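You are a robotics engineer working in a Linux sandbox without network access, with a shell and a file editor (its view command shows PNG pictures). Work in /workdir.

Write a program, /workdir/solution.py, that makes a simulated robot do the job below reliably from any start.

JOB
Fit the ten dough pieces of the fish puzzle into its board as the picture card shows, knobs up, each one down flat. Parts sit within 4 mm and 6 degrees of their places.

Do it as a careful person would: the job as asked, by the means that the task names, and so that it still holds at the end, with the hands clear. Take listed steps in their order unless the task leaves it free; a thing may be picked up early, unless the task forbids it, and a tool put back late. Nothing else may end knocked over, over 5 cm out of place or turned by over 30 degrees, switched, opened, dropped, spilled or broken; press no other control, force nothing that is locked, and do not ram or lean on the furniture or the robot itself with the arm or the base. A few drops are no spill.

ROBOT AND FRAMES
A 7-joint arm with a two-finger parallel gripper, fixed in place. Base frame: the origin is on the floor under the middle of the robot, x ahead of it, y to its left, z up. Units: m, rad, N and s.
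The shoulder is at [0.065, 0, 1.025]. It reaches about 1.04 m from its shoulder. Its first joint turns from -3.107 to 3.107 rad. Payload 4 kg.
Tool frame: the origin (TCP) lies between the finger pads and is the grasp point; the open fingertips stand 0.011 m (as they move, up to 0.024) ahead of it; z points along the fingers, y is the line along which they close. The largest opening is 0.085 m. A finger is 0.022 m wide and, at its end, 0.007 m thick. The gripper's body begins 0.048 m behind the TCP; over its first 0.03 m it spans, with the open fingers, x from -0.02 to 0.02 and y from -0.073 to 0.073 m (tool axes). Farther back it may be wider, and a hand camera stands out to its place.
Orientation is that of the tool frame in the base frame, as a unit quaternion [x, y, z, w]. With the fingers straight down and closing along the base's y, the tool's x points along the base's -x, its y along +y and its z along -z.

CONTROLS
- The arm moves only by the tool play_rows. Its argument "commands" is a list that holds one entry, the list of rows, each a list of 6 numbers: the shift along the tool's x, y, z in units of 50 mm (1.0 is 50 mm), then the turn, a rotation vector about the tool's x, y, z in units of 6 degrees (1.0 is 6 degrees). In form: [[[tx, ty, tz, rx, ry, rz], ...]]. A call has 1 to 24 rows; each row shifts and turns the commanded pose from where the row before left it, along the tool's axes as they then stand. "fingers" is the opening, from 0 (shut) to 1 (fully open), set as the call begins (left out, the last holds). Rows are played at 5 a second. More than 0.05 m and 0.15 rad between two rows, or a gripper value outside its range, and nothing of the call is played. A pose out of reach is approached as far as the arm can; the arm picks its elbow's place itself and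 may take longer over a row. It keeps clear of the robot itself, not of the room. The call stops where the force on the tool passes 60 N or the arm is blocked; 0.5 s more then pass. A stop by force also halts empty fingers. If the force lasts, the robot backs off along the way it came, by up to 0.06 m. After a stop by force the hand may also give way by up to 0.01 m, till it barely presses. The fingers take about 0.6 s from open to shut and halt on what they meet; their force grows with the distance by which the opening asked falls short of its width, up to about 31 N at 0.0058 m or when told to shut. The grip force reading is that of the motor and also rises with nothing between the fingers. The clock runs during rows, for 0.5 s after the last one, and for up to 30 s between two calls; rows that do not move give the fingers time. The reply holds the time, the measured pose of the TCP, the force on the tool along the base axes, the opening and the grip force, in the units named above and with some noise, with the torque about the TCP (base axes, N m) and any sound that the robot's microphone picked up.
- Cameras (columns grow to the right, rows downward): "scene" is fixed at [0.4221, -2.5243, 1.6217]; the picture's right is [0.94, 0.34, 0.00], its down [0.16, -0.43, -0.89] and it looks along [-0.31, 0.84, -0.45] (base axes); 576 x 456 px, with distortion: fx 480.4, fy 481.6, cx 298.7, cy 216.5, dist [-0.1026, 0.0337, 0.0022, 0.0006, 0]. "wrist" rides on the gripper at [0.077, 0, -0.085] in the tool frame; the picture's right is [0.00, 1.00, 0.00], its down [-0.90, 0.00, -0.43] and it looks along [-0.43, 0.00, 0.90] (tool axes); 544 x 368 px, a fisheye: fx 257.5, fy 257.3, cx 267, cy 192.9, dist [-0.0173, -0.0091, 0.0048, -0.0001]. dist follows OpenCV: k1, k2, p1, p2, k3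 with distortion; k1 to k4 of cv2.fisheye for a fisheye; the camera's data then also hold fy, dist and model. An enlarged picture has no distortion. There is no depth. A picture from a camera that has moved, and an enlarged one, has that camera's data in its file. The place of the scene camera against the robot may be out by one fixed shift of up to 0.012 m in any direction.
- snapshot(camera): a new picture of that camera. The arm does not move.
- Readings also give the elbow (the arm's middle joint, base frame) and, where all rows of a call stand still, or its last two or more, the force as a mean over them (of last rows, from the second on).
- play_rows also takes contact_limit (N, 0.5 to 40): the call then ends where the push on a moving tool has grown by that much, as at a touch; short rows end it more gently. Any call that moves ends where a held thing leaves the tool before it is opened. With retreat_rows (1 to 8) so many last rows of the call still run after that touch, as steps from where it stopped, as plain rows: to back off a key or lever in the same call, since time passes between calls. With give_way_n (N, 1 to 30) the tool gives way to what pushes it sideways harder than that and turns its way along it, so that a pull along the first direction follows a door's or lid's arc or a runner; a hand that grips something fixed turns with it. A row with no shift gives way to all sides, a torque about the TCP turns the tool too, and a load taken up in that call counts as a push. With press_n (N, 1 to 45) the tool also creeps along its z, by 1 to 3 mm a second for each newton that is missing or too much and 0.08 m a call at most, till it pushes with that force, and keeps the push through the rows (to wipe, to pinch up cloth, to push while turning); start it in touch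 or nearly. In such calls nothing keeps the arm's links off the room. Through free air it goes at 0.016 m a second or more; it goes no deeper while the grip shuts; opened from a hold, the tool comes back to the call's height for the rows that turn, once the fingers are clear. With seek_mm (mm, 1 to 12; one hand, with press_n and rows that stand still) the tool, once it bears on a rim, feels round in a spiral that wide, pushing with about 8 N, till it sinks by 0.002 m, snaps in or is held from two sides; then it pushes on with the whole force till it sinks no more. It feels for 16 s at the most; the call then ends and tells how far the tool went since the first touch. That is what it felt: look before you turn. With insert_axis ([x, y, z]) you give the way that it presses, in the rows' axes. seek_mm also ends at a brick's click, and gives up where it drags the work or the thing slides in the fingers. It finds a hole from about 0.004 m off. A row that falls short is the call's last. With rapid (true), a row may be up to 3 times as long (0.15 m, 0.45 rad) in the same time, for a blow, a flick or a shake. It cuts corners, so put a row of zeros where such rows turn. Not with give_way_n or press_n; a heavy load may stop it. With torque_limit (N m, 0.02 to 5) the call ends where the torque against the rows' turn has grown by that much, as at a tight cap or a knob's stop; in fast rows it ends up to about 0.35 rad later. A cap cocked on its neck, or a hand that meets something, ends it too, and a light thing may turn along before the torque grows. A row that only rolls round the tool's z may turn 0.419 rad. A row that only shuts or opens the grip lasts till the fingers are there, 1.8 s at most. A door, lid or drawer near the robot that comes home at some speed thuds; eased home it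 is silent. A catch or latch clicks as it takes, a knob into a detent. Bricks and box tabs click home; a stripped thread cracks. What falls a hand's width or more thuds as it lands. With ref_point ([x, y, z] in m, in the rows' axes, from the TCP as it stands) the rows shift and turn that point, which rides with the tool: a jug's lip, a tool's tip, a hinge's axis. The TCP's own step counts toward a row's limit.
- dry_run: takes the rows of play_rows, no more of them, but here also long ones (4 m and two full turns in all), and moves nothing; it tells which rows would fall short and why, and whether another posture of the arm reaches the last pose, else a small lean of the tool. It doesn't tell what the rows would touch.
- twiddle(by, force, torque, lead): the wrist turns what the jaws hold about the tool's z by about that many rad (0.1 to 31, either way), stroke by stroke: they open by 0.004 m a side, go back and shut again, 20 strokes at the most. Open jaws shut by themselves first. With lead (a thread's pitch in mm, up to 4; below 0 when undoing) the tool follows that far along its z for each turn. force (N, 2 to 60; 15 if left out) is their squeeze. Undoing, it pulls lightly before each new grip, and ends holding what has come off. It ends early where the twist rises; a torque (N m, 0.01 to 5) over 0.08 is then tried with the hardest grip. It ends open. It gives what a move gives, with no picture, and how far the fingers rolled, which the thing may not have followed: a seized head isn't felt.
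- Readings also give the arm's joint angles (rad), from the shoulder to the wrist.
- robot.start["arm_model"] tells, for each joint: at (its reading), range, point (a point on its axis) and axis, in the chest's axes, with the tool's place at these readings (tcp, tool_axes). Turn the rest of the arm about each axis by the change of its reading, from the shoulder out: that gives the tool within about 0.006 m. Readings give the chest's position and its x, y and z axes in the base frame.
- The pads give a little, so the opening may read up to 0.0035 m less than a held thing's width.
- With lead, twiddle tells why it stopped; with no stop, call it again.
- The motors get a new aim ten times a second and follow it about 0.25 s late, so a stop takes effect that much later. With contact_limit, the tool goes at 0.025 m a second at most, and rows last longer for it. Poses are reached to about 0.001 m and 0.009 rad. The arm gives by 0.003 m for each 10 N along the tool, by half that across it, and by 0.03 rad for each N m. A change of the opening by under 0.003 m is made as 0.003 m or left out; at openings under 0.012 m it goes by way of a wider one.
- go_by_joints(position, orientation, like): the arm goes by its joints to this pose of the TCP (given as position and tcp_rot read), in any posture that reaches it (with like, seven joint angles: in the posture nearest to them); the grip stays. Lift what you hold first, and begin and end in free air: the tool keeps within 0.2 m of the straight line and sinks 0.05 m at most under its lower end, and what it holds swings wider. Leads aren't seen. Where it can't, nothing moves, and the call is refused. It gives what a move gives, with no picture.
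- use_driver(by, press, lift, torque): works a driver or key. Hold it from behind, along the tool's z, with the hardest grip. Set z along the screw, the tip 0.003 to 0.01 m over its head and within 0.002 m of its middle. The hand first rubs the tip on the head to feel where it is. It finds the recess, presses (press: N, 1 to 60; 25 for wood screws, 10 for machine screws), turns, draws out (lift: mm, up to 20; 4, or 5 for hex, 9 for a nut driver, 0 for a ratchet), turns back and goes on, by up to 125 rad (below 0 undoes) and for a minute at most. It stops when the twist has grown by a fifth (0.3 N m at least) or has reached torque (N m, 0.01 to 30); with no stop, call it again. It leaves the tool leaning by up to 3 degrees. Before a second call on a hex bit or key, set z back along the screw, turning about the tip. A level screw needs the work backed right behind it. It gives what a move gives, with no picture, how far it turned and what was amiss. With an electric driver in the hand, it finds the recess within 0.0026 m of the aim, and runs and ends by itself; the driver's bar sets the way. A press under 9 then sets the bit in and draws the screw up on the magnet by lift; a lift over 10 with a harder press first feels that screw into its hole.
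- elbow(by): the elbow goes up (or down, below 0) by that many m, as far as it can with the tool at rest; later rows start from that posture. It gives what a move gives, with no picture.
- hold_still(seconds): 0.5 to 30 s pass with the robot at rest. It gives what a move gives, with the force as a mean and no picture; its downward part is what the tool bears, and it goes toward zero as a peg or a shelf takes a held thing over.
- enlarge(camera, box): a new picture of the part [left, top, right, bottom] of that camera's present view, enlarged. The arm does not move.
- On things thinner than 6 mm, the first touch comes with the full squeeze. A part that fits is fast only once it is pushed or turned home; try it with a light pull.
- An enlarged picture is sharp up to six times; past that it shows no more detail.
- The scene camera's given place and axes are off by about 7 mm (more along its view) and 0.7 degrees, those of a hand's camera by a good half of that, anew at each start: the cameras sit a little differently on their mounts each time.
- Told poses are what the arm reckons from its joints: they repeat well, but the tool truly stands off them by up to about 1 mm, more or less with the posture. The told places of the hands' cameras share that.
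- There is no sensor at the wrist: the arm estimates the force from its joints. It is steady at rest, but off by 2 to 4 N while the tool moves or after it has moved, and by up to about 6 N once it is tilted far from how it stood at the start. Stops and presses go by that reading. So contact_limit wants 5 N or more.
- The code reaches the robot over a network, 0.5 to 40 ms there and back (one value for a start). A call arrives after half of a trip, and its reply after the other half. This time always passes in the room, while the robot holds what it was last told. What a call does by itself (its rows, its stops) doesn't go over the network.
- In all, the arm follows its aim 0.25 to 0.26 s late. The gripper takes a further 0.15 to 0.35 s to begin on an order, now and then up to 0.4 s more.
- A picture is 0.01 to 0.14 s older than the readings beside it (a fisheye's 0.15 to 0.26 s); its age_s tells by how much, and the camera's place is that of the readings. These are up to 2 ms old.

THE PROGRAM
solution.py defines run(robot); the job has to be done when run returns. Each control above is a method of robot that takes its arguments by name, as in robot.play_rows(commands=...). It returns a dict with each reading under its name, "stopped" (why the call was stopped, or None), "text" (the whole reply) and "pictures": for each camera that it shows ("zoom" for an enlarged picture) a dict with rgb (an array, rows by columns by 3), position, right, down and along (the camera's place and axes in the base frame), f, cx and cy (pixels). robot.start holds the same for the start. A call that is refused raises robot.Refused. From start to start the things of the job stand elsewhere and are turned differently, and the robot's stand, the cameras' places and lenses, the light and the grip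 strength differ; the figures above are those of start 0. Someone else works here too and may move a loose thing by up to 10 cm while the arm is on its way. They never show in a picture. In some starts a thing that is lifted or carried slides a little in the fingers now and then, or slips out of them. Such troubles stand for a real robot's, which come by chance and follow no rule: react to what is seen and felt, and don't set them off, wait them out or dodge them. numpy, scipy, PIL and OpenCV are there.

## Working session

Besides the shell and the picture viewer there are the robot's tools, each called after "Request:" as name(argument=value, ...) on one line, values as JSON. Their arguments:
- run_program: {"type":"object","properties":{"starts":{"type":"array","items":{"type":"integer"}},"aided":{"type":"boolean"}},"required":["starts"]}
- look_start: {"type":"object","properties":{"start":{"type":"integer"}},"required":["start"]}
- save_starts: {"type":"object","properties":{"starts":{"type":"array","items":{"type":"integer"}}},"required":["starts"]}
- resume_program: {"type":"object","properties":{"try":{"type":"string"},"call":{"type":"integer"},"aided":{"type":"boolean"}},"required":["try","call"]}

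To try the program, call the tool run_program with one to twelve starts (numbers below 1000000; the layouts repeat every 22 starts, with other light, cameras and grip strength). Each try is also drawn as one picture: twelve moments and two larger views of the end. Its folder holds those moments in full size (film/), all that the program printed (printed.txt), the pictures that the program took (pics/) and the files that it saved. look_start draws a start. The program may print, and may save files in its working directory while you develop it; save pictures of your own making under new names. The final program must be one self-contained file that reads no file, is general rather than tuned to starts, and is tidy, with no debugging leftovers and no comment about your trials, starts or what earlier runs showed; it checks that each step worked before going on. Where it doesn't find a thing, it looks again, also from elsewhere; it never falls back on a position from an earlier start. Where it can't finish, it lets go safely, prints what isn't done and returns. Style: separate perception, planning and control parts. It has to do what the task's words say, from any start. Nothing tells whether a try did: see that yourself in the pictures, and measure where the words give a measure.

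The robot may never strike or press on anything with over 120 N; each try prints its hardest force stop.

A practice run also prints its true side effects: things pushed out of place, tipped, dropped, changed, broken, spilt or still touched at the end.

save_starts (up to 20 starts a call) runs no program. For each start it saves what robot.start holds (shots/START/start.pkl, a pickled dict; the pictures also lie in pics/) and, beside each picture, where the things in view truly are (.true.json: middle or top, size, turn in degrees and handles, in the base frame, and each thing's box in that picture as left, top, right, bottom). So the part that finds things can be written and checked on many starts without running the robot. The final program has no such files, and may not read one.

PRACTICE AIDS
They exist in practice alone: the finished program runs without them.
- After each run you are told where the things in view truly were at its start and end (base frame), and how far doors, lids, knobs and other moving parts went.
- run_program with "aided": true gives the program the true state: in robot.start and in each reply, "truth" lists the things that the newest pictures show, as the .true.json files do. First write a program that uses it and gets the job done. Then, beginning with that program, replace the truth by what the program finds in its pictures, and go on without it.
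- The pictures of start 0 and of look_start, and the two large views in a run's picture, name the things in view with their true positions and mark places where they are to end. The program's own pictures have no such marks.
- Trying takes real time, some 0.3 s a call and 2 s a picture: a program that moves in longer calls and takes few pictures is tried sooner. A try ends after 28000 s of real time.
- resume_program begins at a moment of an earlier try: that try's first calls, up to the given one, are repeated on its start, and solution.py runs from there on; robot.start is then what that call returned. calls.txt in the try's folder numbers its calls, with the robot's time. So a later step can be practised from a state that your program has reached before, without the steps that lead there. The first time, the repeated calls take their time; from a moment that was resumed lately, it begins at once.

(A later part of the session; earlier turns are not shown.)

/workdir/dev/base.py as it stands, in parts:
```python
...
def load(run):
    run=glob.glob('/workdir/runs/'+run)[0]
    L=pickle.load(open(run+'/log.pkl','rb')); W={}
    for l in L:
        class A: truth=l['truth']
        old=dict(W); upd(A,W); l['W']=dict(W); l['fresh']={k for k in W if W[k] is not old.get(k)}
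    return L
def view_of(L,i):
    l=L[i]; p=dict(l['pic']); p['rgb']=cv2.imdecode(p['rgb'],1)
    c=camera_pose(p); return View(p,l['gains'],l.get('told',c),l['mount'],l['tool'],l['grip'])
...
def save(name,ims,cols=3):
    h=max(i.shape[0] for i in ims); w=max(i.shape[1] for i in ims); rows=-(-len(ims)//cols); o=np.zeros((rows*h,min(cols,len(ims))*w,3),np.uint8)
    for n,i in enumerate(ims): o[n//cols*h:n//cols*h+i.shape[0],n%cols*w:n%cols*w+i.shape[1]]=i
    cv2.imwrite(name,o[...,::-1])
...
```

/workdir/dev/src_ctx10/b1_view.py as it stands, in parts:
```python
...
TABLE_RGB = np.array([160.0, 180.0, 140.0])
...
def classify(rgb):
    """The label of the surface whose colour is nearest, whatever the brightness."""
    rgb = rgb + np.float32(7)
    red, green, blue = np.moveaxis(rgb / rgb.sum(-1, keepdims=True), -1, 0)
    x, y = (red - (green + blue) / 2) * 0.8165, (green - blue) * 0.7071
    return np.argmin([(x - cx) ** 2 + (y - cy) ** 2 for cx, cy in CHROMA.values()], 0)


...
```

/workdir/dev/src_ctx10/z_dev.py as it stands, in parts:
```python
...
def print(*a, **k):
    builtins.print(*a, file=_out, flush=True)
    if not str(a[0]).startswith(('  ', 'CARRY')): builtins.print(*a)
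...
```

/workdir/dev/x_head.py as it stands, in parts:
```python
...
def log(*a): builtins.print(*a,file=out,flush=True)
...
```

Request:
run_program(starts=[63,66,68,69,70,71,72,73,74,75,76,77])

```text
start 63: the program ran to its end; ended at 514 s after 482 calls; force stops 0; side effects: none; picture: runs/073_start63/film.png
truly, at the start (base frame, m): puzzle board middle [0.552, 0.39, 0.738], turned -44.0 degrees; puzzle piece middle [0.645, 0.128, 0.747], turned 54.0 degrees; puzzle piece middle [0.341, 0.29, 0.747], turned 145.0 degrees; puzzle piece middle [0.473, 0.134, 0.747], turned -97.0 degrees; puzzle piece middle [0.326, 0.698, 0.747], turned 162.0 degrees; puzzle piece middle [0.403, 0.2, 0.747], turned -66.0 degrees; puzzle piece middle [0.29, 0.495, 0.747], turned -59.0 degrees; puzzle piece middle [0.757, 0.193, 0.747], turned -150.0 degrees; puzzle piece middle [0.244, 0.375, 0.747], turned -141.0 degrees; puzzle piece middle [0.596, 0.036, 0.747], turned -173.0 degrees; puzzle piece middle [0.272, 0.597, 0.747], turned 162.0 degrees
truly, at the end (base frame, m): puzzle board middle [0.552, 0.39, 0.738], turned -44.0 degrees; puzzle piece middle [0.484, 0.455, 0.755], turned -43.0 degrees; puzzle piece middle [0.542, 0.441, 0.755], turned -43.0 degrees; puzzle piece middle [0.504, 0.402, 0.755], turned -43.0 degrees; puzzle piece middle [0.576, 0.406, 0.755], turned -44.0 degrees; puzzle piece middle [0.539, 0.368, 0.755], turned -43.0 degrees; puzzle piece middle [0.59, 0.357, 0.755], turned -44.0 degrees; puzzle piece middle [0.643, 0.341, 0.755], turned -44.0 degrees; puzzle piece middle [0.603, 0.304, 0.755], turned -43.0 degrees; puzzle piece middle [0.611, 0.432, 0.755], turned -44.0 degrees; puzzle piece middle [0.51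, 0.336, 0.755], turned -43.0 degrees; picture card middle [0.693, 0.608, 0.858], turned -43.0 degrees
All ten pieces are down flat in their places.
calls 482 pics 99 real 277 attempts [1, 1, 1, 1, 1, 1, 1, 1, 1, 1]
worst offset [1.17 1.18]

start 66: the program ran to its end; ended at 493 s after 480 calls; force stops 0; side effects: none; picture: runs/073_start66/film.png
truly, at the start (base frame, m): puzzle board middle [0.47, 0.436, 0.738], turned -43.0 degrees; puzzle piece middle [0.701, 0.204, 0.747], turned -49.0 degrees; puzzle piece middle [0.408, 0.248, 0.747], turned -160.0 degrees; puzzle piece middle [0.459, 0.137, 0.747], turned 34.0 degrees; puzzle piece middle [0.308, 0.74, 0.747], turned 21.0 degrees; puzzle piece middle [0.532, 0.074, 0.747], turned -75.0 degrees; puzzle piece middle [0.222, 0.676, 0.747], turned 166.0 degrees; puzzle piece middle [0.56, 0.203, 0.747], turned 51.0 degrees; puzzle piece middle [0.212, 0.435, 0.747], turned 80.0 degrees; puzzle piece middle [0.629, 0.29, 0.747], turned -131.0 degrees; puzzle piece middle [0.089, 0.548, 0.747], turned 162.0 degrees; picture card middle [0.612, 0.7, 0.858], turned -44.0 degrees
truly, at the end (base frame, m): puzzle board middle [0.47, 0.436, 0.738], turned -43.0 degrees; puzzle piece middle [0.401, 0.5, 0.755], turned -43.0 degrees; puzzle piece middle [0.458, 0.487, 0.755], turned -43.0 degrees; puzzle piece middle [0.422, 0.447, 0.755], turned -43.0 degrees; puzzle piece middle [0.494, 0.451, 0.755], turned -43.0 degrees; puzzle piece middle [0.458, 0.413, 0.755], turned -43.0 degrees; puzzle piece middle [0.508, 0.403, 0.755], turned -42.0 degrees; puzzle piece middle [0.561, 0.388, 0.755], turned -42.0 degrees; puzzle piece middle [0.521, 0.35, 0.755], turned -43.0 degrees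; puzzle piece middle [0.53, 0.479, 0.755], turned -44.0 degrees; puzzle piece middle [0.429, 0.381, 0.755], turned -44.0 degrees; picture card middle [0.612, 0.7, 0.858], turned -44.0 degrees
truly, parts that move: mini oven door turns from 0 (shut) to 88 (open) degrees: -0 at the start, -0 to -0 on the way, -0 at the end; top drawer slides from 0 (shut) to 475 (open) mm: 0 at the start, 0 to 0 on the way, 0 at the end; second drawer slides from 0 (shut) to 475 (open) mm: 0 at the start, 0 to 0 on the way, 0 at the end
The orange upper middle: it is not where it was.
All ten pieces are down flat in their places.
calls 480 pics 98 real 274 attempts [1, 1, 1, 2, 1, 1, 1, 1, 1, 1]
worst offset [1.31 0.98]

start 68: the program ran to its end; ended at 561 s after 532 calls; force stops 0; side effects: none; picture: runs/073_start68/film.png
truly, at the start (base frame, m): puzzle board middle [0.529, 0.396, 0.738], turned -45.0 degrees; puzzle piece middle [0.35, 0.307, 0.747], turned 23.0 degrees; puzzle piece middle [0.617, 0.046, 0.747], turned 63.0 degrees; puzzle piece middle [0.315, 0.521, 0.747], turned -139.0 degrees; puzzle piece middle [0.654, 0.213, 0.747], turned 73.0 degrees; puzzle piece middle [0.319, 0.658, 0.747], turned -100.0 degrees; puzzle piece middle [0.495, 0.159, 0.747], turned 127.0 degrees; puzzle piece middle [0.258, 0.431, 0.747], turned 109.0 degrees; puzzle piece middle [0.788, 0.274, 0.747], turned -100.0 degrees; puzzle piece middle [0.152, 0.495, 0.747], turned -107.0 degrees
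truly, at the end (base frame, m): puzzle board middle [0.529, 0.396, 0.738], turned -45.0 degrees; puzzle piece middle [0.463, 0.464, 0.755], turned -46.0 degrees; puzzle piece middle [0.52, 0.447, 0.755], turned -44.0 degrees; puzzle piece middle [0.48, 0.409, 0.755], turned -44.0 degrees; puzzle piece middle [0.555, 0.411, 0.755], turned -45.0 degrees; puzzle piece middle [0.516, 0.374, 0.755], turned -43.0 degrees; puzzle piece middle [0.566, 0.362, 0.755], turned -45.0 degrees; puzzle piece middle [0.618, 0.345, 0.755], turned -44.0 degrees; puzzle piece middle [0.577, 0.308, 0.755], turned -45.0 degrees; puzzle piece middle [0.589, 0.438, 0.755], turned -45.0 degrees; puzzle piece middle [0.486, 0.342, 0.755], turned -45.0 degrees; picture card middle [0.723, 0.616, 0.858], turned -53.0 degrees
All ten pieces are down flat in their places.
calls 532 pics 107 real 298 attempts [2, 1, 1, 1, 1, 1, 1, 1, 1, 1]
worst offset [1.27 1.42]

start 69: the program ran to its end; ended at 488 s after 462 calls; force stops 0; side effects: none; picture: runs/073_start69/film.png
truly, at the start (base frame, m): puzzle board middle [0.448, 0.428, 0.738], turned -43.0 degrees; puzzle piece middle [0.683, 0.2, 0.747], turned 110.0 degrees; puzzle piece middle [0.205, 0.418, 0.747], turned 116.0 degrees; puzzle piece middle [0.544, 0.109, 0.747], turned -32.0 degrees; puzzle piece middle [0.219, 0.738, 0.747], turned -114.0 degrees; puzzle piece middle [0.374, 0.223, 0.747], turned 7.0 degrees; puzzle piece middle [0.182, 0.619, 0.747], turned -59.0 degrees; puzzle piece middle [0.718, 0.426, 0.747], turned -52.0 degrees; puzzle piece middle [0.25, 0.516, 0.747], turned -53.0 degrees; puzzle piece middle [0.557, 0.234, 0.747], turned 68.0 degrees; puzzle piece middle [0.112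, 0.442, 0.747], turned 22.0 degrees
truly, at the end (base frame, m): puzzle board middle [0.448, 0.428, 0.738], turned -43.0 degrees; puzzle piece middle [0.38, 0.491, 0.755], turned -43.0 degrees; puzzle piece middle [0.437, 0.478, 0.755], turned -43.0 degrees; puzzle piece middle [0.4, 0.438, 0.755], turned -42.0 degrees; puzzle piece middle [0.472, 0.443, 0.755], turned -42.0 degrees; puzzle piece middle [0.437, 0.405, 0.755], turned -42.0 degrees; puzzle piece middle [0.486, 0.395, 0.755], turned -43.0 degrees; puzzle piece middle [0.539, 0.38, 0.755], turned -43.0 degrees; puzzle piece middle [0.5, 0.342, 0.755], turned -43.0 degrees; puzzle piece middle [0.508, 0.471, 0.755], turned -42.0 degrees; puzzle piece middle [0.408, 0.372, 0.755], turned -42.0 degrees; picture card middle [0.557, 0.673, 0.858], turned -45.0 degrees
truly, parts that move: mini oven door turns from 0 (shut) to 88 (open) degrees: -0 at the start, -0 to -0 on the way, -0 at the end; top drawer slides from 0 (shut) to 475 (open) mm: 0 at the start, 0 to 0 on the way, 0 at the end
All ten pieces are down flat in their places.
calls 462 pics 99 real 265 attempts [1, 1, 1, 1, 1, 1, 1, 1, 1, 1]
worst offset [1.   1.95]

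start 70: the program ran to its end; ended at 496 s after 474 calls; force stops 0; side effects: none; picture: runs/073_start70/film.png
truly, at the start (base frame, m): puzzle board middle [0.527, 0.379, 0.738], turned -49.0 degrees; puzzle piece middle [0.737, 0.216, 0.747], turned -64.0 degrees; puzzle piece middle [0.338, 0.282, 0.747], turned 103.0 degrees; puzzle piece middle [0.53, 0.07, 0.747], turned -162.0 degrees; puzzle piece middle [0.372, 0.67, 0.747], turned 55.0 degrees; puzzle piece middle [0.444, 0.168, 0.747], turned -35.0 degrees; puzzle piece middle [0.359, 0.532, 0.747], turned 140.0 degrees; puzzle piece middle [0.667, 0.021, 0.747], turned 113.0 degrees; puzzle piece middle [0.284, 0.565, 0.747], turned -37.0 degrees; puzzle piece middle [0.583, 0.133, 0.747], turned 147.0 degrees; puzzle piece middle [0.249, 0.437, 0.747], turned 35.0 degrees
truly, at the end (base frame, m): puzzle board middle [0.527, 0.379, 0.738], turned -49.0 degrees; puzzle piece middle [0.467, 0.45, 0.755], turned -49.0 degrees; puzzle piece middle [0.522, 0.432, 0.755], turned -49.0 degrees; puzzle piece middle [0.481, 0.395, 0.755], turned -49.0 degrees; puzzle piece middle [0.553, 0.392, 0.755], turned -49.0 degrees; puzzle piece middle [0.513, 0.357, 0.755], turned -50.0 degrees; puzzle piece middle [0.562, 0.343, 0.755], turned -49.0 degrees; puzzle piece middle [0.613, 0.321, 0.755], turned -49.0 degrees; puzzle piece middle [0.569, 0.288, 0.755], turned -50.0 degrees; puzzle piece middle [0.591, 0.416, 0.755], turned -49.0 degrees; puzzle piece middle [0.481, 0.328, 0.755], turned -49.0 degrees; picture card middle [0.7, 0.582, 0.858], turned -49.0 degrees
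truly, parts that move: mini oven door turns from 0 (shut) to 88 (open) degrees: -0 at the start, -0 to -0 on the way, -0 at the end
All ten pieces are down flat in their places.
calls 474 pics 96 real 268 attempts [1, 1, 1, 1, 1, 1, 1, 1, 1, 1]
worst offset [0.77 1.33]

start 71: the program ran to its end; ended at 692 s after 640 calls; force stops 0; side effects: none; picture: runs/073_start71/film.png
truly, at the start (base frame, m): puzzle board middle [0.41, 0.431, 0.738], turned -39.0 degrees; puzzle piece middle [0.687, 0.291, 0.747], turned 32.0 degrees; puzzle piece middle [0.256, 0.311, 0.747], turned -154.0 degrees; puzzle piece middle [0.618, 0.132, 0.747], turned 147.0 degrees; puzzle piece middle [0.221, 0.674, 0.747], turned 41.0 degrees; puzzle piece middle [0.466, 0.073, 0.747], turned -111.0 degrees; puzzle piece middle [0.233, 0.548, 0.747], turned -53.0 degrees; puzzle piece middle [0.522, 0.186, 0.747], turned -25.0 degrees; puzzle piece middle [0.165, 0.42, 0.747], turned -148.0 degrees; puzzle piece middle [0.34, 0.227, 0.747], turned -60.0 degrees; puzzle piece middle [0.035, 0.512, 0.747], turned -44.0 degrees
truly, at the end (base frame, m): puzzle board middle [0.41, 0.431, 0.738], turned -39.0 degrees; puzzle piece middle [0.338, 0.491, 0.755], turned -39.0 degrees; puzzle piece middle [0.394, 0.48, 0.755], turned -39.0 degrees; puzzle piece middle [0.361, 0.438, 0.755], turned -40.0 degrees; puzzle piece middle [0.432, 0.448, 0.755], turned -39.0 degrees; puzzle piece middle [0.399, 0.406, 0.755], turned -39.0 degrees; puzzle piece middle [0.45, 0.401, 0.755], turned -39.0 degrees; puzzle piece middle [0.503, 0.389, 0.755], turned -40.0 degrees; puzzle piece middle [0.467, 0.348, 0.755], turned -39.0 degrees; puzzle piece middle [0.466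, 0.478, 0.755], turned -40.0 degrees; puzzle piece middle [0.373, 0.372, 0.755], turned -39.0 degrees; picture card middle [0.622, 0.603, 0.858], turned -40.0 degrees
truly, parts that move: mini oven door turns from 0 (shut) to 88 (open) degrees: -0 at the start, -0 to -0 on the way, -0 at the end; top drawer slides from 0 (shut) to 475 (open) mm: 0 at the start, 0 to 0 on the way, 0 at the end
The green rear: a move was cut short (stopped in row 7: the held thing left the tool; the commanded pose is now the measured one).
The orange lower tail: a move was cut short (stopped in row 5: the held thing left the tool; the commanded pose is now the measured one).
The pink lower middle: it is not where it was.
The blue lower front: a move was cut short (stopped in row 7: the held thing left the tool; the commanded pose is now the measured one).
The blue lower front: a move was cut short (stopped in row 11: the held thing left the tool; the commanded pose is now the measured one).
All ten pieces are down flat in their places.
calls 640 pics 127 real 358 attempts [1, 1, 3, 1, 2, 3, 1, 2, 1, 1]
worst offset [1.03 0.55]

start 72: the program ran to its end; ended at 682 s after 633 calls; force stops 0; side effects: none; picture: runs/073_start72/film.png
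truly, at the start (base frame, m): puzzle board middle [0.491, 0.424, 0.738], turned -43.0 degrees; puzzle piece middle [0.616, 0.219, 0.747], turned 117.0 degrees; puzzle piece middle [0.325, 0.315, 0.747], turned -142.0 degrees; puzzle piece middle [0.576, 0.034, 0.747], turned 97.0 degrees; puzzle piece middle [0.391, 0.656, 0.747], turned 138.0 degrees; puzzle piece middle [0.431, 0.216, 0.747], turned 147.0 degrees; puzzle piece middle [0.276, 0.626, 0.747], turned 180.0 degrees; puzzle piece middle [0.472, 0.131, 0.747], turned 71.0 degrees; puzzle piece middle [0.247, 0.258, 0.747], turned 17.0 degrees; puzzle piece middle [0.659, 0.125, 0.747], turned 124.0 degrees; puzzle piece middle [0.212, 0.434, 0.747], turned -30.0 degrees
truly, at the end (base frame, m): puzzle board middle [0.491, 0.424, 0.738], turned -43.0 degrees; puzzle piece middle [0.424, 0.489, 0.755], turned -43.0 degrees; puzzle piece middle [0.481, 0.475, 0.755], turned -43.0 degrees; puzzle piece middle [0.444, 0.436, 0.755], turned -44.0 degrees; puzzle piece middle [0.516, 0.439, 0.755], turned -44.0 degrees; puzzle piece middle [0.48, 0.4, 0.755], turned -44.0 degrees; puzzle piece middle [0.53, 0.39, 0.755], turned -43.0 degrees; puzzle piece middle [0.582, 0.375, 0.755], turned -43.0 degrees; puzzle piece middle [0.542, 0.336, 0.755], turned -43.0 degrees; puzzle piece middle [0.551, 0.466, 0.755], turned -43.0 degrees; puzzle piece middle [0.45, 0.369, 0.755], turned -44.0 degrees; picture card middle [0.691, 0.585, 0.858], turned -37.0 degrees
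truly, parts that move: mini oven door turns from 0 (shut) to 88 (open) degrees: -0 at the start, -0 to -0 on the way, -0 at the end
The red belly fin: the grip is too weak.
The red upper front: a move was cut short (stopped in row 5: the held thing left the tool; the commanded pose is now the measured one).
The blue lower front: it has slid in the fingers.
The orange upper middle: a move was cut short (stopped in row 4: the held thing left the tool; the commanded pose is now the measured one).
The orange upper middle: a move was cut short (stopped in row 5: the held thing left the tool; the commanded pose is now the measured one).
All ten pieces are down flat in their places.
calls 633 pics 121 real 337 attempts [1, 2, 2, 3, 1, 1, 1, 1, 1, 2]
worst offset [1.4  0.91]

start 73: the program ran to its end; ended at 217 s after 180 calls; force stops 0; side effects: none; picture: runs/073_start73/film.png
truly, at the start (base frame, m): puzzle board middle [0.517, 0.386, 0.738], turned -45.0 degrees; puzzle piece middle [0.773, 0.268, 0.747], turned 106.0 degrees; puzzle piece middle [0.407, 0.206, 0.747], turned -114.0 degrees; puzzle piece middle [0.558, 0.067, 0.747], turned 64.0 degrees; puzzle piece middle [0.467, 0.628, 0.747], turned 42.0 degrees; puzzle piece middle [0.663, 0.133, 0.747], turned 6.0 degrees; puzzle piece middle [0.288, 0.542, 0.747], turned -48.0 degrees; puzzle piece middle [0.779, 0.127, 0.747], turned 138.0 degrees; puzzle piece middle [0.237, 0.459, 0.747], turned 35.0 degrees; puzzle piece middle [0.477, 0.102, 0.747], turned 34.0 degrees; puzzle piece middle [0.347, 0.646, 0.747], turned -86.0 degrees
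truly, at the end (base frame, m): puzzle board middle [0.517, 0.386, 0.738], turned -45.0 degrees; puzzle piece middle [0.773, 0.268, 0.747], turned 106.0 degrees; puzzle piece middle [0.407, 0.206, 0.747], turned -114.0 degrees; puzzle piece middle [0.558, 0.067, 0.747], turned 64.0 degrees; puzzle piece middle [0.467, 0.628, 0.747], turned 42.0 degrees; puzzle piece middle [0.663, 0.133, 0.747], turned 6.0 degrees; puzzle piece middle [0.288, 0.542, 0.747], turned -48.0 degrees; puzzle piece middle [0.779, 0.127, 0.747], turned 138.0 degrees; puzzle piece middle [0.237, 0.459, 0.747], turned 35.0 degrees; puzzle piece middle [0.477, 0.102, 0.747], turned 34.0 degrees; puzzle piece middle [0.347, 0.646, 0.747], turned -86.0 degrees; picture card middle [0.744, 0.537, 0.858], turned -45.0 degrees
Setback: the board was not found.
Setback: the board was not found.
Setback: the board was not found.
Setback: the board was not found.
Not in place: yellow head, red upper front, blue lower front, orange upper middle, pink lower middle, green rear, purple upper tail, orange lower tail, blue top fin, red belly fin.
calls 180 pics 28 real 127 attempts [0, 0, 0, 0, 0, 0, 0, 0, 0, 0]

start 74: the program ran to its end; ended at 567 s after 522 calls; force stops 0; side effects: none; picture: runs/073_start74/film.png
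truly, at the start (base frame, m): puzzle board middle [0.504, 0.394, 0.738], turned -48.0 degrees; puzzle piece middle [0.769, 0.308, 0.747], turned -122.0 degrees; puzzle piece middle [0.347, 0.291, 0.747], turned -165.0 degrees; puzzle piece middle [0.665, 0.04, 0.747], turned 44.0 degrees; puzzle piece middle [0.434, 0.704, 0.747], turned 154.0 degrees; puzzle piece middle [0.408, 0.183, 0.747], turned 102.0 degrees; puzzle piece middle [0.492, 0.118, 0.747], turned 171.0 degrees; puzzle piece middle [0.239, 0.349, 0.747], turned -14.0 degrees; puzzle piece middle [0.692, 0.226, 0.747], turned 180.0 degrees
truly, at the end (base frame, m): puzzle board middle [0.504, 0.394, 0.738], turned -48.0 degrees; puzzle piece middle [0.442, 0.464, 0.755], turned -48.0 degrees; puzzle piece middle [0.498, 0.446, 0.755], turned -47.0 degrees; puzzle piece middle [0.458, 0.409, 0.755], turned -47.0 degrees; puzzle piece middle [0.53, 0.407, 0.755], turned -47.0 degrees; puzzle piece middle [0.49, 0.372, 0.755], turned -47.0 degrees; puzzle piece middle [0.539, 0.357, 0.755], turned -48.0 degrees; puzzle piece middle [0.589, 0.337, 0.755], turned -48.0 degrees; puzzle piece middle [0.547, 0.303, 0.755], turned -49.0 degrees; puzzle piece middle [0.566, 0.432, 0.755], turned -47.0 degrees; puzzle piece middle [0.458, 0.342, 0.755], turned -48.0 degrees; picture card middle [0.774, 0.54, 0.858], turned -45.0 degrees
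truly, parts that move: mini oven door turns from 0 (shut) to 88 (open) degrees: -0 at the start, -0 to -0 on the way, -0 at the end
The blue lower front: it is not where it was.
All ten pieces are down flat in their places.
calls 522 pics 105 real 309 attempts [1, 1, 2, 2, 1, 1, 1, 1, 1, 1]
worst offset [1.52 0.84]

start 75: the program ran to its end; ended at 529 s after 500 calls; force stops 0; side effects: none; picture: runs/073_start75/film.png
truly, at the start (base frame, m): puzzle board middle [0.407, 0.435, 0.738], turned -41.0 degrees; puzzle piece middle [0.655, 0.313, 0.747], turned -98.0 degrees; puzzle piece middle [0.145, 0.509, 0.747], turned -28.0 degrees; puzzle piece middle [0.467, 0.196, 0.747], turned -68.0 degrees; puzzle piece middle [0.299, 0.722, 0.747], turned -36.0 degrees; puzzle piece middle [0.34, 0.235, 0.747], turned -147.0 degrees; puzzle piece middle [0.093, 0.63, 0.747], turned 110.0 degrees; puzzle piece middle [0.48, 0.073, 0.747], turned 112.0 degrees; puzzle piece middle [0.135, 0.384, 0.747], turned -103.0 degrees; puzzle piece middle [0.559, 0.142, 0.747], turned 32.0 degrees; puzzle piece middle [0.087, 0.453, 0.747], turned 44.0 degrees
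truly, at the end (base frame, m): puzzle board middle [0.407, 0.435, 0.738], turned -41.0 degrees; puzzle piece middle [0.336, 0.496, 0.755], turned -41.0 degrees; puzzle piece middle [0.395, 0.486, 0.755], turned -41.0 degrees; puzzle piece middle [0.358, 0.444, 0.755], turned -41.0 degrees; puzzle piece middle [0.43, 0.452, 0.755], turned -41.0 degrees; puzzle piece middle [0.395, 0.412, 0.755], turned -41.0 degrees; puzzle piece middle [0.446, 0.404, 0.755], turned -41.0 degrees; puzzle piece middle [0.499, 0.39, 0.755], turned -41.0 degrees; puzzle piece middle [0.461, 0.35, 0.755], turned -40.0 degrees; puzzle piece middle [0.464, 0.48, 0.755], turned -41.0 degrees; puzzle piece middle [0.367, 0.378, 0.755], turned -40.0 degrees; picture card middle [0.595, 0.619, 0.858], turned -40.0 degrees
The purple upper tail: a move was cut short (stopped in row 5: the held thing left the tool; the commanded pose is now the measured one).
All ten pieces are down flat in their places.
calls 500 pics 104 real 279 attempts [1, 1, 1, 1, 1, 1, 2, 1, 1, 1]
worst offset [0.75 0.54]

start 76: the program ran to its end; ended at 523 s after 504 calls; force stops 0; side effects: none; picture: runs/073_start76/film.png
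truly, at the start (base frame, m): puzzle board middle [0.558, 0.403, 0.738], turned -46.0 degrees; puzzle piece middle [0.318, 0.487, 0.747], turned 147.0 degrees; puzzle piece middle [0.545, 0.142, 0.747], turned 26.0 degrees; puzzle piece middle [0.441, 0.239, 0.747], turned -15.0 degrees; puzzle piece middle [0.292, 0.313, 0.747], turned -71.0 degrees; puzzle piece middle [0.721, 0.245, 0.747], turned 56.0 degrees; puzzle piece middle [0.238, 0.56, 0.747], turned 171.0 degrees; puzzle piece middle [0.643, 0.107, 0.747], turned -107.0 degrees; puzzle piece middle [0.393, 0.59, 0.747], turned -26.0 degrees
truly, at the end (base frame, m): puzzle board middle [0.558, 0.403, 0.738], turned -46.0 degrees; puzzle piece middle [0.494, 0.471, 0.755], turned -45.0 degrees; puzzle piece middle [0.549, 0.454, 0.755], turned -46.0 degrees; puzzle piece middle [0.51, 0.416, 0.755], turned -46.0 degrees; puzzle piece middle [0.583, 0.418, 0.755], turned -46.0 degrees; puzzle piece middle [0.545, 0.381, 0.755], turned -46.0 degrees; puzzle piece middle [0.594, 0.368, 0.755], turned -45.0 degrees; puzzle piece middle [0.645, 0.349, 0.755], turned -46.0 degrees; puzzle piece middle [0.604, 0.313, 0.755], turned -47.0 degrees; puzzle piece middle [0.62, 0.442, 0.755], turned -46.0 degrees; puzzle piece middle [0.514, 0.349, 0.755], turned -46.0 degrees; picture card middle [0.661, 0.643, 0.858], turned -40.0 degrees
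The yellow head: the grip is too weak.
All ten pieces are down flat in their places.
calls 504 pics 104 real 274 attempts [2, 1, 1, 1, 1, 1, 1, 1, 1, 1]
worst offset [0.81 1.2 ]

start 77: the program ran to its end; ended at 473 s after 456 calls; force stops 0; side effects: none; picture: runs/073_start77/film.png
truly, at the start (base frame, m): puzzle board middle [0.561, 0.472, 0.738], turned -40.0 degrees; puzzle piece middle [0.682, 0.207, 0.747], turned 29.0 degrees; puzzle piece middle [0.299, 0.539, 0.747], turned -21.0 degrees; puzzle piece middle [0.566, 0.182, 0.747], turned 17.0 degrees; puzzle piece middle [0.428, 0.662, 0.747], turned -73.0 degrees; puzzle piece middle [0.445, 0.305, 0.747], turned -9.0 degrees; puzzle piece middle [0.183, 0.555, 0.747], turned 154.0 degrees; puzzle piece middle [0.831, 0.321, 0.747], turned -136.0 degrees; puzzle piece middle [0.339, 0.383, 0.747], turned -38.0 degrees; puzzle piece middle [0.623, 0.084, 0.747], turned 158.0 degrees; puzzle piece middle [0.234, 0.472, 0.747], turned 7.0 degrees
truly, at the end (base frame, m): puzzle board middle [0.561, 0.472, 0.738], turned -40.0 degrees; puzzle piece middle [0.49, 0.533, 0.755], turned -40.0 degrees; puzzle piece middle [0.548, 0.522, 0.755], turned -40.0 degrees; puzzle piece middle [0.512, 0.481, 0.755], turned -41.0 degrees; puzzle piece middle [0.584, 0.489, 0.755], turned -40.0 degrees; puzzle piece middle [0.55, 0.449, 0.755], turned -39.0 degrees; puzzle piece middle [0.6, 0.441, 0.755], turned -40.0 degrees; puzzle piece middle [0.652, 0.427, 0.755], turned -41.0 degrees; puzzle piece middle [0.615, 0.387, 0.755], turned -41.0 degrees; puzzle piece middle [0.618, 0.517, 0.755], turned -40.0 degrees; puzzle piece middle [0.522, 0.416, 0.755], turned -40.0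 degrees; picture card middle [0.745, 0.658, 0.858], turned -50.0 degrees
All ten pieces are down flat in their places.
calls 456 pics 94 real 248 attempts [1, 1, 1, 1, 1, 1, 1, 1, 1, 1]
worst offset [1.39 0.77]
```

```bash
cd /workdir; grep -v travel runs/073_start73/out.txt | head -20 | cut -c1-160; cat > /tmp/a.py <<'E'
exec(open('/workdir/dev/base.py').read())
L=load('073_start73')
ims=[]
for i in range(4):
    v=view_of(L,i); print(L[i]['gains'])
    ims.append(np.uint8(np.clip(v.rgb,0,255)))
    lab=classify(cv2.blur(v.rgb,(3,3)))
    pal=np.array([(160,180,140),(255,255,255),(200,150,90),(255,255,0),(255,120,0),(255,0,0),(255,130,180),(0,160,0),(0,80,255),(130,0,200)],np.uint8)
    ims.append(pal[lab])
save('/tmp/v.png',ims,2)
E
python /tmp/a.py; cat src/b2_chart.py
```

```text
   ROUTE cost 31.9 1
  pic 0 find_work call 10 t 13.2
   find board 0.12 0.0 0
   ROUTE cost 6.3 2
  pic 1 find_work call 17 t 24.1
   find board 0.11 0.0 0
   ROUTE cost 6.2 2
  pic 2 find_work call 24 t 34.1
   find board 0.18 0.21 117
  pic 3 find_work call 28 t 38.4
   find board 0.17 0.0 0
  pic 4 find_work call 36 t 47.8
   find board 0.03 0.0 0
  pic 5 find_work call 45 t 59.7
   find board 0.15 0.0 0
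  pic 6 find_work call 51 t 66.8
   find board 0.15 0.0 0
Setback: the board was not found.
  pic 7 find_work call 59 t 75.8
   find board 0.15 0.0 0
[0.65 0.73 0.76]
[0.68 0.72 0.79]
[0.68 0.72 0.79]
[0.68 0.72 0.79]


class Chart:
    """The colour labels of one or more views, laid out on a square of a level plane; -1 is unseen."""

    def __init__(self, views, centre, half, cell, solids=()):
        self.cell = cell
        steps = np.arange(-half, half + cell / 2, cell)
        x, y = np.meshgrid(centre[0] + steps, centre[1] + steps)
        self.points = np.stack([x, y, np.full_like(x, centre[2])], -1)
        self.labels = np.full(x.shape, -1)
        for view in views:
            pixels = view.pixels(self.points)
            fresh = view.inside(pixels) & (self.labels < 0)
            fresh[fresh] = ~view.hidden(self.points[fresh], solids)
            self.labels[fresh] = classify(cv2.GaussianBlur(view.sample(pixels), (0, 0), 0.7))[fresh]

    def patches(self, colour, least_area, bridge):
        """The points of each connected patch of a colour, largest first.

        Gaps of up to `bridge` cells are closed; if that is negative, such necks are cut.
        """
        mask = cv2.morphologyEx(np.uint8(self.labels == LABEL[colour]),
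                                cv2.MORPH_CLOSE if bridge > 0 else cv2.MORPH_OPEN, np.ones((abs(bridge),) * 2))
        _, numbers, stats, _ = cv2.connectedComponentsWithStats(mask, connectivity=4)
        areas = stats[1:, cv2.CC_STAT_AREA] * self.cell ** 2
        return [self.points[numbers == k + 1] for k in np.argsort(-areas) if areas[k] > least_area]

    def match(self, stencil, yaw):
        """The score (-1 to 1) and the pose of the place where a stencil fits best.

        The stencil lists, for each colour, polygons painted one over the other with
        1 (is that colour), -1 (is not) or 0 (may be either).
        """
        rotation = turn(yaw * UP)[:2, :2]
        total, weight = 0, 0
        for colour, polygons in stencil.items():
            polygons = [(outline @ rotation.T / self.cell, sign) for outline, sign in polygons]
            half = int(max(abs(outline).max() for outline, _ in polygons)) + 1
            kernel = np.zeros((2 * half + 1,) * 2, np.float32)
            for outline, sign in polygons:
                cv2.fillPoly(kernel, [np.int32(np.round((outline + half) * 16))], sign, shift=4)
            evidence = np.float32(2 * (self.labels == LABEL[colour]) - 1 + (self.labels < 0))
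            total = total + cv2.filter2D(evidence, -1, kernel, borderType=cv2.BORDER_CONSTANT)
            weight += abs(kernel).sum()
        best = np.unravel_index(total.argmax(), total.shape)
        return Match(total[best] / weight, flat(*self.points[best], yaw))


Match = namedtuple("Match", "score pose")
Table = namedtuple("Table", "pose half")


def best_of(matches):
    return max(matches, key=lambda match: match.score, default=Match(-1.0, None))


def strip(left, right, near, far):
    return np.array([(left, near), (right, near), (right, far), (left, far)])


BOARD_STENCIL = dict(
    wood=[(rectangle(BOARD_HALF), 1), (RECESS, -1)],
    table=[(grown(rectangle(BOARD_HALF), 0.02), 1), (grown(rectangle(BOARD_HALF), 0.004), 0)])
CARD_STENCIL = dict(
    white=[(strip(-0.168, 0.168, 0.001, 0.010), 1)],
    wood=[(strip(-0.145, 0.145, 0.022, 0.032), 1)],
    table=[(strip(-0.19, 0.19, -0.012, 0.012), 1), (strip(-0.174, 0.174, -0.003, 0.02), 0)])


def find_table(views, centre, shoulder):
    """The part of the table top that is in view, with its y axis pointing away from the robot."""
    patches = Chart(views, centre, 0.8, 5 * MM).patches("table", 0.02, bridge=-5)
    if not patches:
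        return None
    middle, size, angle = cv2.minAreaRect(np.float32(np.concatenate(patches)[:, :2]))
    away = np.arctan2(*(middle - shoulder[:2])[::-1])
    quarters = round(wrap(away - np.pi / 2 - angle * DEG) / (np.pi / 2))
    half = np.roll(size, quarters) / 2
    return Table(flat(*middle, centre[2], angle * DEG + quarters * np.pi / 2), half)


def find_card(view, table):
    """The middle of the card's lower edge, where it stands on the table."""
    chart = Chart([view], table.pose[:3, 3], 0.5, 4 * MM)
    match = best_of(chart.match(CARD_STENCIL, yaw_of(table.pose) + yaw) for yaw in np.arange(-30, 31, 2) * DEG)
    return match.pose if match.score > 0.5 else None


def card_solid(card):
    leaning = card @ frame(axes=turn([-CARD_LEAN, 0, 0]))
    return prism(leaning, rectangle((CARD_HALF_WIDTH, 4 * MM)), 0, CARD_HEIGHT / np.cos(CARD_LEAN))


def match_board(view, centre, half, yaws, solids):
    chart = Chart([view], centre + BOARD_TOP * UP, half, 5 * MM, solids)
    match = best_of(chart.match(BOARD_STENCIL, yaw) for yaw in yaws)
    return Match(match.score, nudged(match.pose, np.r_[-BOARD_TOP * UP, 0, 0, 0]))


def match_piece(view, outline, colour, around, solids):
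    """The best fitting turns of a piece that lies level near a point, best first."""
    top = around + PIECE_TOP * UP
    chart = Chart([view], top, 0.07, 2 * MM, solids)
    parallax = (view.eye - top)[:2] / (view.eye - top)[2]
    matches = []
    for yaw in np.arange(0, 360, 5) * DEG:
        toward_eye = parallax @ turn(yaw * UP)[:2, :2]
        body = hull(outline, outline + PIECE_TOP * toward_eye)
        knob = rectangle((KNOB_RADIUS, KNOB_RADIUS))
        knob = hull(knob, knob - (KNOB_MIDDLE - PIECE_TOP) * toward_eye)
        stencil = [(grown(body, 7 * MM), -1), (grown(body, -chart.cell / 2), 1), (knob, 0)]
        score, pose = chart.match({colour: stencil}, yaw)
        matches.append(Match(score, flat(*pose[:2, 3], around[2], yaw)))
    peaks = [match for before, match, after in zip(matches[-1:] + matches, matches, matches[1:] + matches)
             if before.score <= match.score >= after.score]
    return sorted(peaks, key=lambda match: -match.score)


def match_solid(eyes, patches, corners):
    """Poses, in any attitude, in which a convex solid covers the patch that each eye sees on a level plane.

    A match's score is the mean miss of its silhouettes in mm, negated.
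    """
    angles = np.arange(0, 360, 15) * DEG
    directions = np.c_[np.cos(angles), np.sin(angles)]
    extents = np.array([(patch[:, :2] @ directions.T).max(0) for patch in patches])
    level, middle = patches[0][0, 2], corners.mean(0)

    def misses(points):
        shadows = [eye + (points - eye) * (eye[2] - level) / (eye[2] - points[..., 2:]) for eye in eyes]
        return (np.stack([(shadow[..., :2] @ directions.T).max(-2) for shadow in shadows], -2) - extents) / MM

    sights = unit(np.array([patch.mean(0) for patch in patches]) - eyes)
    across = np.eye(3) - sights[:, :, None] * sights[:, None]
    centre = np.linalg.lstsq(across.sum(0), np.einsum("nij,nj->i", across, eyes), rcond=None)[0]
    attitudes = Rotation.random(6000, 0).as_matrix()
    rough = misses(centre + (corners - middle) @ attitudes.transpose(0, 2, 1))
    rough -= rough @ directions @ directions.T * 2 / len(angles)    # whatever a shift would mend

    def refined(attitude):
        def pose_at(x):
            return nudged(frame(centre, attitude), x) @ frame(-middle)

        def errors(x):
            miss = misses(carry_points(pose_at(x), corners)).ravel() - 1    # the corners are rounded
            return np.where(miss > 0, 0.6 * miss, miss)                     # and a part may be hidden

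        solution = least_squares(errors, np.zeros(6), loss="soft_l1", x_scale=np.repeat([MM, 0.03], 3), max_nfev=25)
        return Match(-abs(solution.fun).mean(), pose_at(solution.x))

    # A flat solid looks much alike when it is turned in its own plane, or turned over.
    matches = [refined(attitude) for attitude in attitudes[np.argsort(abs(rough).mean((1, 2)))[:25]]]
    best = best_of(matches).pose[:3, :3]
    return matches + [refined(best @ turn([over, 0, 0]) @ turn(angle * UP))
                      for over in (0, np.pi) for angle in angles[::2]]
```

View /tmp/v.png

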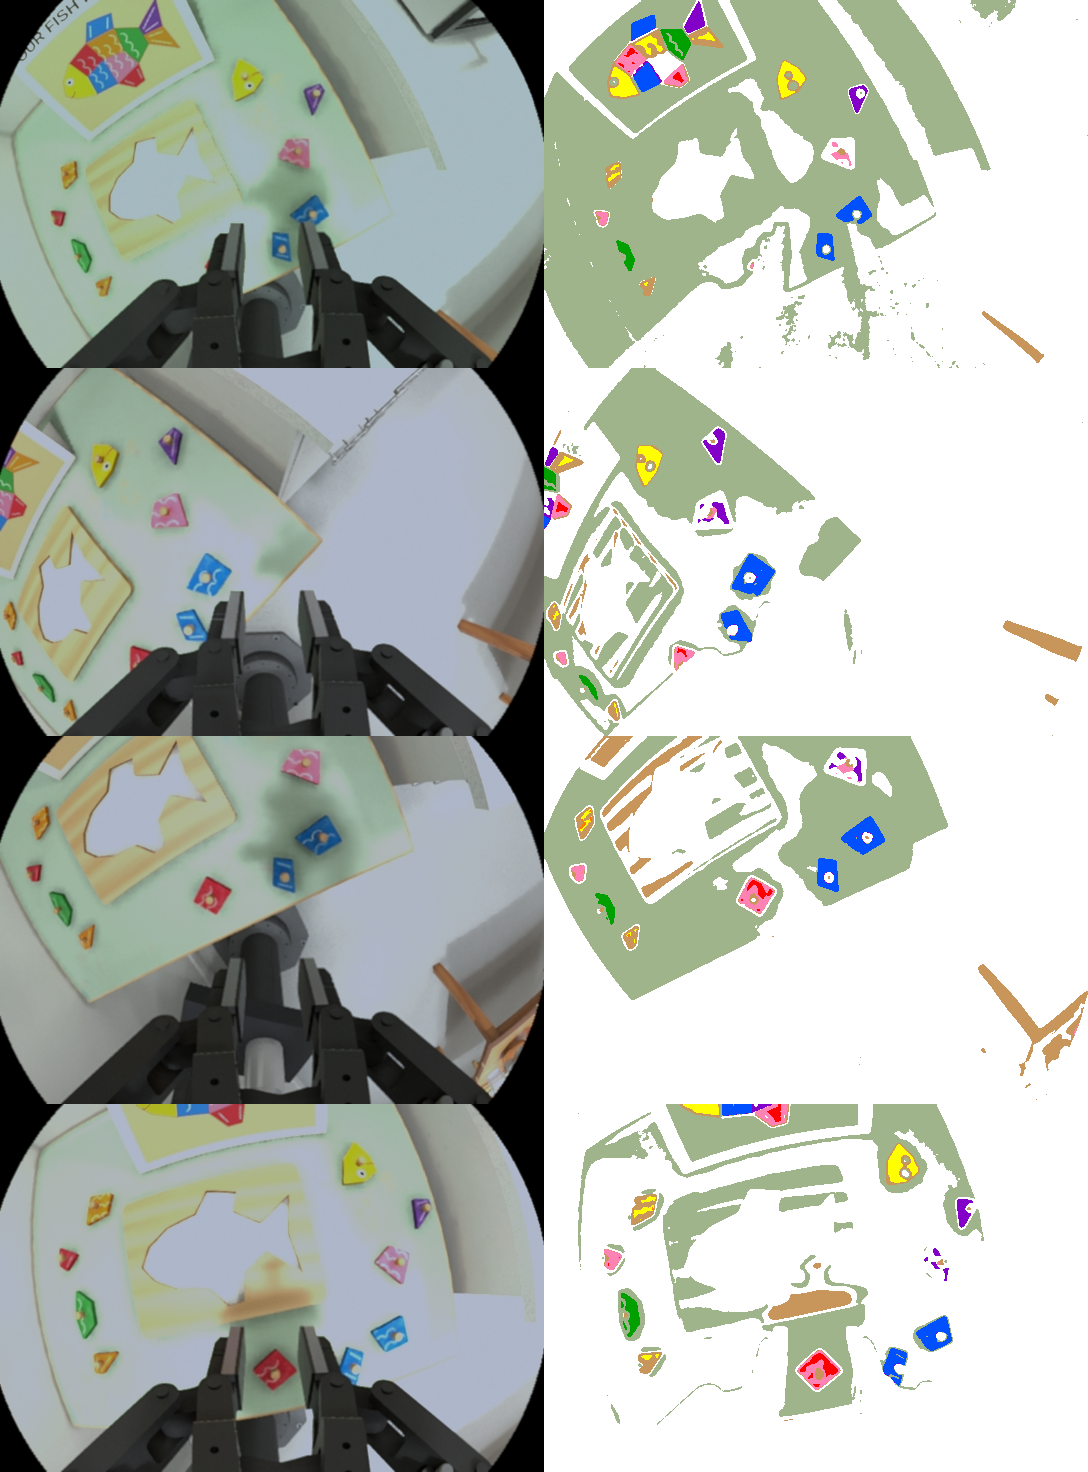

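```bash
cd /workdir; ls shots | wc -l; ls shots | sort -n | tr '\n' ' '; echo; cat > /tmp/a.py <<'E'
exec(open('/workdir/dev/base.py').read())
import os
L=load('073_start73')
ims=[]
for i in (0,1,3,4,5,6):
    p=cv2.imdecode(L[i]['pic']['rgb'],1); ims.append(p); print(i,(p.min(2)>=250).mean().round(2),(p.max(2)>=253).mean().round(2), p.max((0,1)))
save('/tmp/v.png',ims,2)
rows=[]
for d in sorted(glob.glob('/workdir/runs/0[567]*_start*')):
    try: Ls=pickle.load(open(d+'/log.pkl','rb'))
    except Exception: continue
    if not Ls: continue
    rows.append((round(255/ (TABLE_RGB/Ls[-1]['gains']).max(),2),d.split('/')[-1],(TABLE_RGB/Ls[-1]['gains']).round().tolist()))
seen=set()
for r in sorted(rows):
    s=r[1].split('start')[1]
    if s not in seen: seen.add(s); print(r) if len(seen)<12 else None
print(len(seen), sorted(rows)[-1])
E
python /tmp/a.py; ls runs/073_start73 runs/073_start73/pics | head -20
```

```text
22
0 1 2 3 4 5 6 7 8 9 10 11 12 13 14 15 16 17 18 19 20 21 
0 0.21 0.54 [255 255 255]
1 0.21 0.48 [255 255 255]
3 0.18 0.61 [255 255 255]
4 0.23 0.5 [255 255 255]
5 0.18 0.42 [255 255 255]
6 0.3 0.64 [255 255 255]
(1.0, '073_start73', [255.0, 255.0, 193.0])
(1.15, '063_start42', [211.0, 221.0, 172.0])
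(1.23, '072_start67', [190.0, 208.0, 172.0])
(1.26, '073_start75', [184.0, 202.0, 171.0])
(1.3, '071_start56', [164.0, 196.0, 169.0])
(1.31, '051_start30', [179.0, 195.0, 154.0])
(1.31, '063_start45', [176.0, 194.0, 165.0])
(1.31, '071_start46', [180.0, 194.0, 162.0])
(1.34, '073_start68', [177.0, 191.0, 155.0])
(1.35, '051_start22', [175.0, 189.0, 150.0])
(1.38, '072_start58', [177.0, 185.0, 146.0])
58 (1.92, '051_start26', [123.0, 133.0, 104.0])
runs/073_start73:
calls.txt
film
film.png
log.pkl
out.txt
pics
printed.txt
solution.py

runs/073_start73/pics:
000_scene.json
000_scene.png
000_wrist.json
000_wrist.png
012_wrist.json
012_wrist.png
021_wrist.json
021_wrist.png
030_wrist.json
```

View /tmp/v.png

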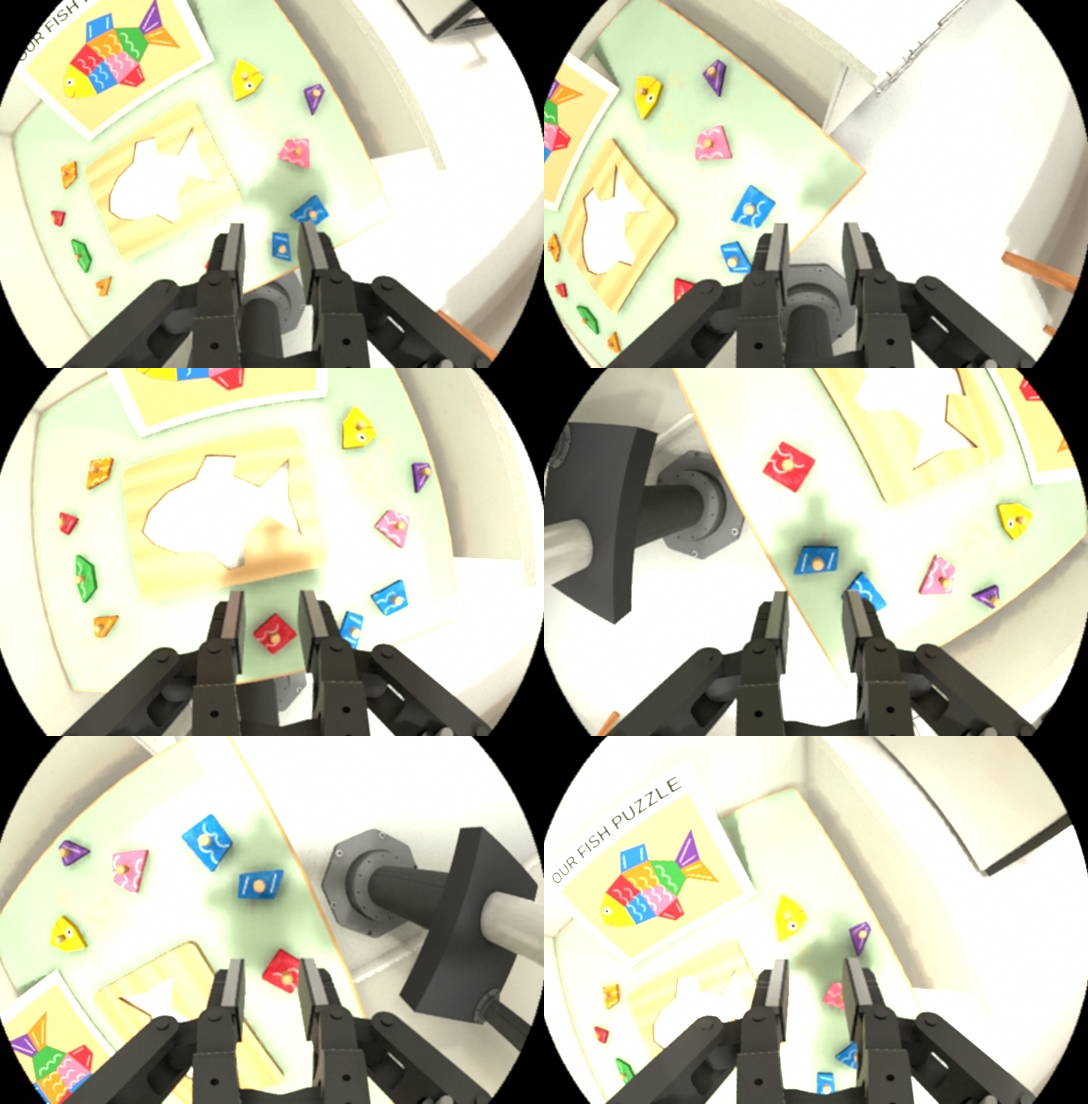

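Request:
save_starts(starts=[1000,1001,1002,1003,1004,1005,1006,1007,1008,1009,1010,1011,1012,1013,1014,1015,1016,1017,1018,1019])

```text
shots/1000: start.pkl, pics/000_scene.true.json, pics/000_wrist.true.json
shots/1001: start.pkl, pics/000_scene.true.json, pics/000_wrist.true.json
shots/1002: start.pkl, pics/000_scene.true.json, pics/000_wrist.true.json
shots/1003: start.pkl, pics/000_scene.true.json, pics/000_wrist.true.json
shots/1004: start.pkl, pics/000_scene.true.json, pics/000_wrist.true.json
shots/1005: start.pkl, pics/000_scene.true.json, pics/000_wrist.true.json
shots/1006: start.pkl, pics/000_scene.true.json, pics/000_wrist.true.json
shots/1007: start.pkl, pics/000_scene.true.json, pics/000_wrist.true.json
shots/1008: start.pkl, pics/000_scene.true.json, pics/000_wrist.true.json
shots/1009: start.pkl, pics/000_scene.true.json, pics/000_wrist.true.json
shots/1010: start.pkl, pics/000_scene.true.json, pics/000_wrist.true.json
shots/1011: start.pkl, pics/000_scene.true.json, pics/000_wrist.true.json
shots/1012: start.pkl, pics/000_scene.true.json, pics/000_wrist.true.json
shots/1013: start.pkl, pics/000_scene.true.json, pics/000_wrist.true.json
shots/1014: start.pkl, pics/000_scene.true.json, pics/000_wrist.true.json
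shots/1015: start.pkl, pics/000_scene.true.json, pics/000_wrist.true.json
shots/1016: start.pkl, pics/000_scene.true.json, pics/000_wrist.true.json
shots/1017: start.pkl, pics/000_scene.true.json, pics/000_wrist.true.json
shots/1018: start.pkl, pics/000_scene.true.json, pics/000_wrist.true.json
shots/1019: start.pkl, pics/000_scene.true.json, pics/000_wrist.true.json
```

Request:
save_starts(starts=[1020,1021,1022,1023,1024,1025,1026,1027,1028,1029,1030,1031,1032,1033,1034,1035,1036,1037,1038,1039])

```text
shots/1020: start.pkl, pics/000_scene.true.json, pics/000_wrist.true.json
shots/1021: start.pkl, pics/000_scene.true.json, pics/000_wrist.true.json
shots/1022: start.pkl, pics/000_scene.true.json, pics/000_wrist.true.json
shots/1023: start.pkl, pics/000_scene.true.json, pics/000_wrist.true.json
shots/1024: start.pkl, pics/000_scene.true.json, pics/000_wrist.true.json
shots/1025: start.pkl, pics/000_scene.true.json, pics/000_wrist.true.json
shots/1026: start.pkl, pics/000_scene.true.json, pics/000_wrist.true.json
shots/1027: start.pkl, pics/000_scene.true.json, pics/000_wrist.true.json
shots/1028: start.pkl, pics/000_scene.true.json, pics/000_wrist.true.json
shots/1029: start.pkl, pics/000_scene.true.json, pics/000_wrist.true.json
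shots/1030: start.pkl, pics/000_scene.true.json, pics/000_wrist.true.json
shots/1031: start.pkl, pics/000_scene.true.json, pics/000_wrist.true.json
shots/1032: start.pkl, pics/000_scene.true.json, pics/000_wrist.true.json
shots/1033: start.pkl, pics/000_scene.true.json, pics/000_wrist.true.json
shots/1034: start.pkl, pics/000_scene.true.json, pics/000_wrist.true.json
shots/1035: start.pkl, pics/000_scene.true.json, pics/000_wrist.true.json
shots/1036: start.pkl, pics/000_scene.true.json, pics/000_wrist.true.json
shots/1037: start.pkl, pics/000_scene.true.json, pics/000_wrist.true.json
shots/1038: start.pkl, pics/000_scene.true.json, pics/000_wrist.true.json
shots/1039: start.pkl, pics/000_scene.true.json, pics/000_wrist.true.json
```

Request:
save_starts(starts=[1040,1041,1042,1043,1044,1045,1046,1047,1048,1049,1050,1051,1052,1053,1054,1055,1056,1057,1058,1059])

```text
shots/1040: start.pkl, pics/000_scene.true.json, pics/000_wrist.true.json
shots/1041: start.pkl, pics/000_scene.true.json, pics/000_wrist.true.json
shots/1042: start.pkl, pics/000_scene.true.json, pics/000_wrist.true.json
shots/1043: start.pkl, pics/000_scene.true.json, pics/000_wrist.true.json
shots/1044: start.pkl, pics/000_scene.true.json, pics/000_wrist.true.json
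shots/1045: start.pkl, pics/000_scene.true.json, pics/000_wrist.true.json
shots/1046: start.pkl, pics/000_scene.true.json, pics/000_wrist.true.json
shots/1047: start.pkl, pics/000_scene.true.json, pics/000_wrist.true.json
shots/1048: start.pkl, pics/000_scene.true.json, pics/000_wrist.true.json
shots/1049: start.pkl, pics/000_scene.true.json, pics/000_wrist.true.json
shots/1050: start.pkl, pics/000_scene.true.json, pics/000_wrist.true.json
shots/1051: start.pkl, pics/000_scene.true.json, pics/000_wrist.true.json
shots/1052: start.pkl, pics/000_scene.true.json, pics/000_wrist.true.json
shots/1053: start.pkl, pics/000_scene.true.json, pics/000_wrist.true.json
shots/1054: start.pkl, pics/000_scene.true.json, pics/000_wrist.true.json
shots/1055: start.pkl, pics/000_scene.true.json, pics/000_wrist.true.json
shots/1056: start.pkl, pics/000_scene.true.json, pics/000_wrist.true.json
shots/1057: start.pkl, pics/000_scene.true.json, pics/000_wrist.true.json
shots/1058: start.pkl, pics/000_scene.true.json, pics/000_wrist.true.json
shots/1059: start.pkl, pics/000_scene.true.json, pics/000_wrist.true.json
```

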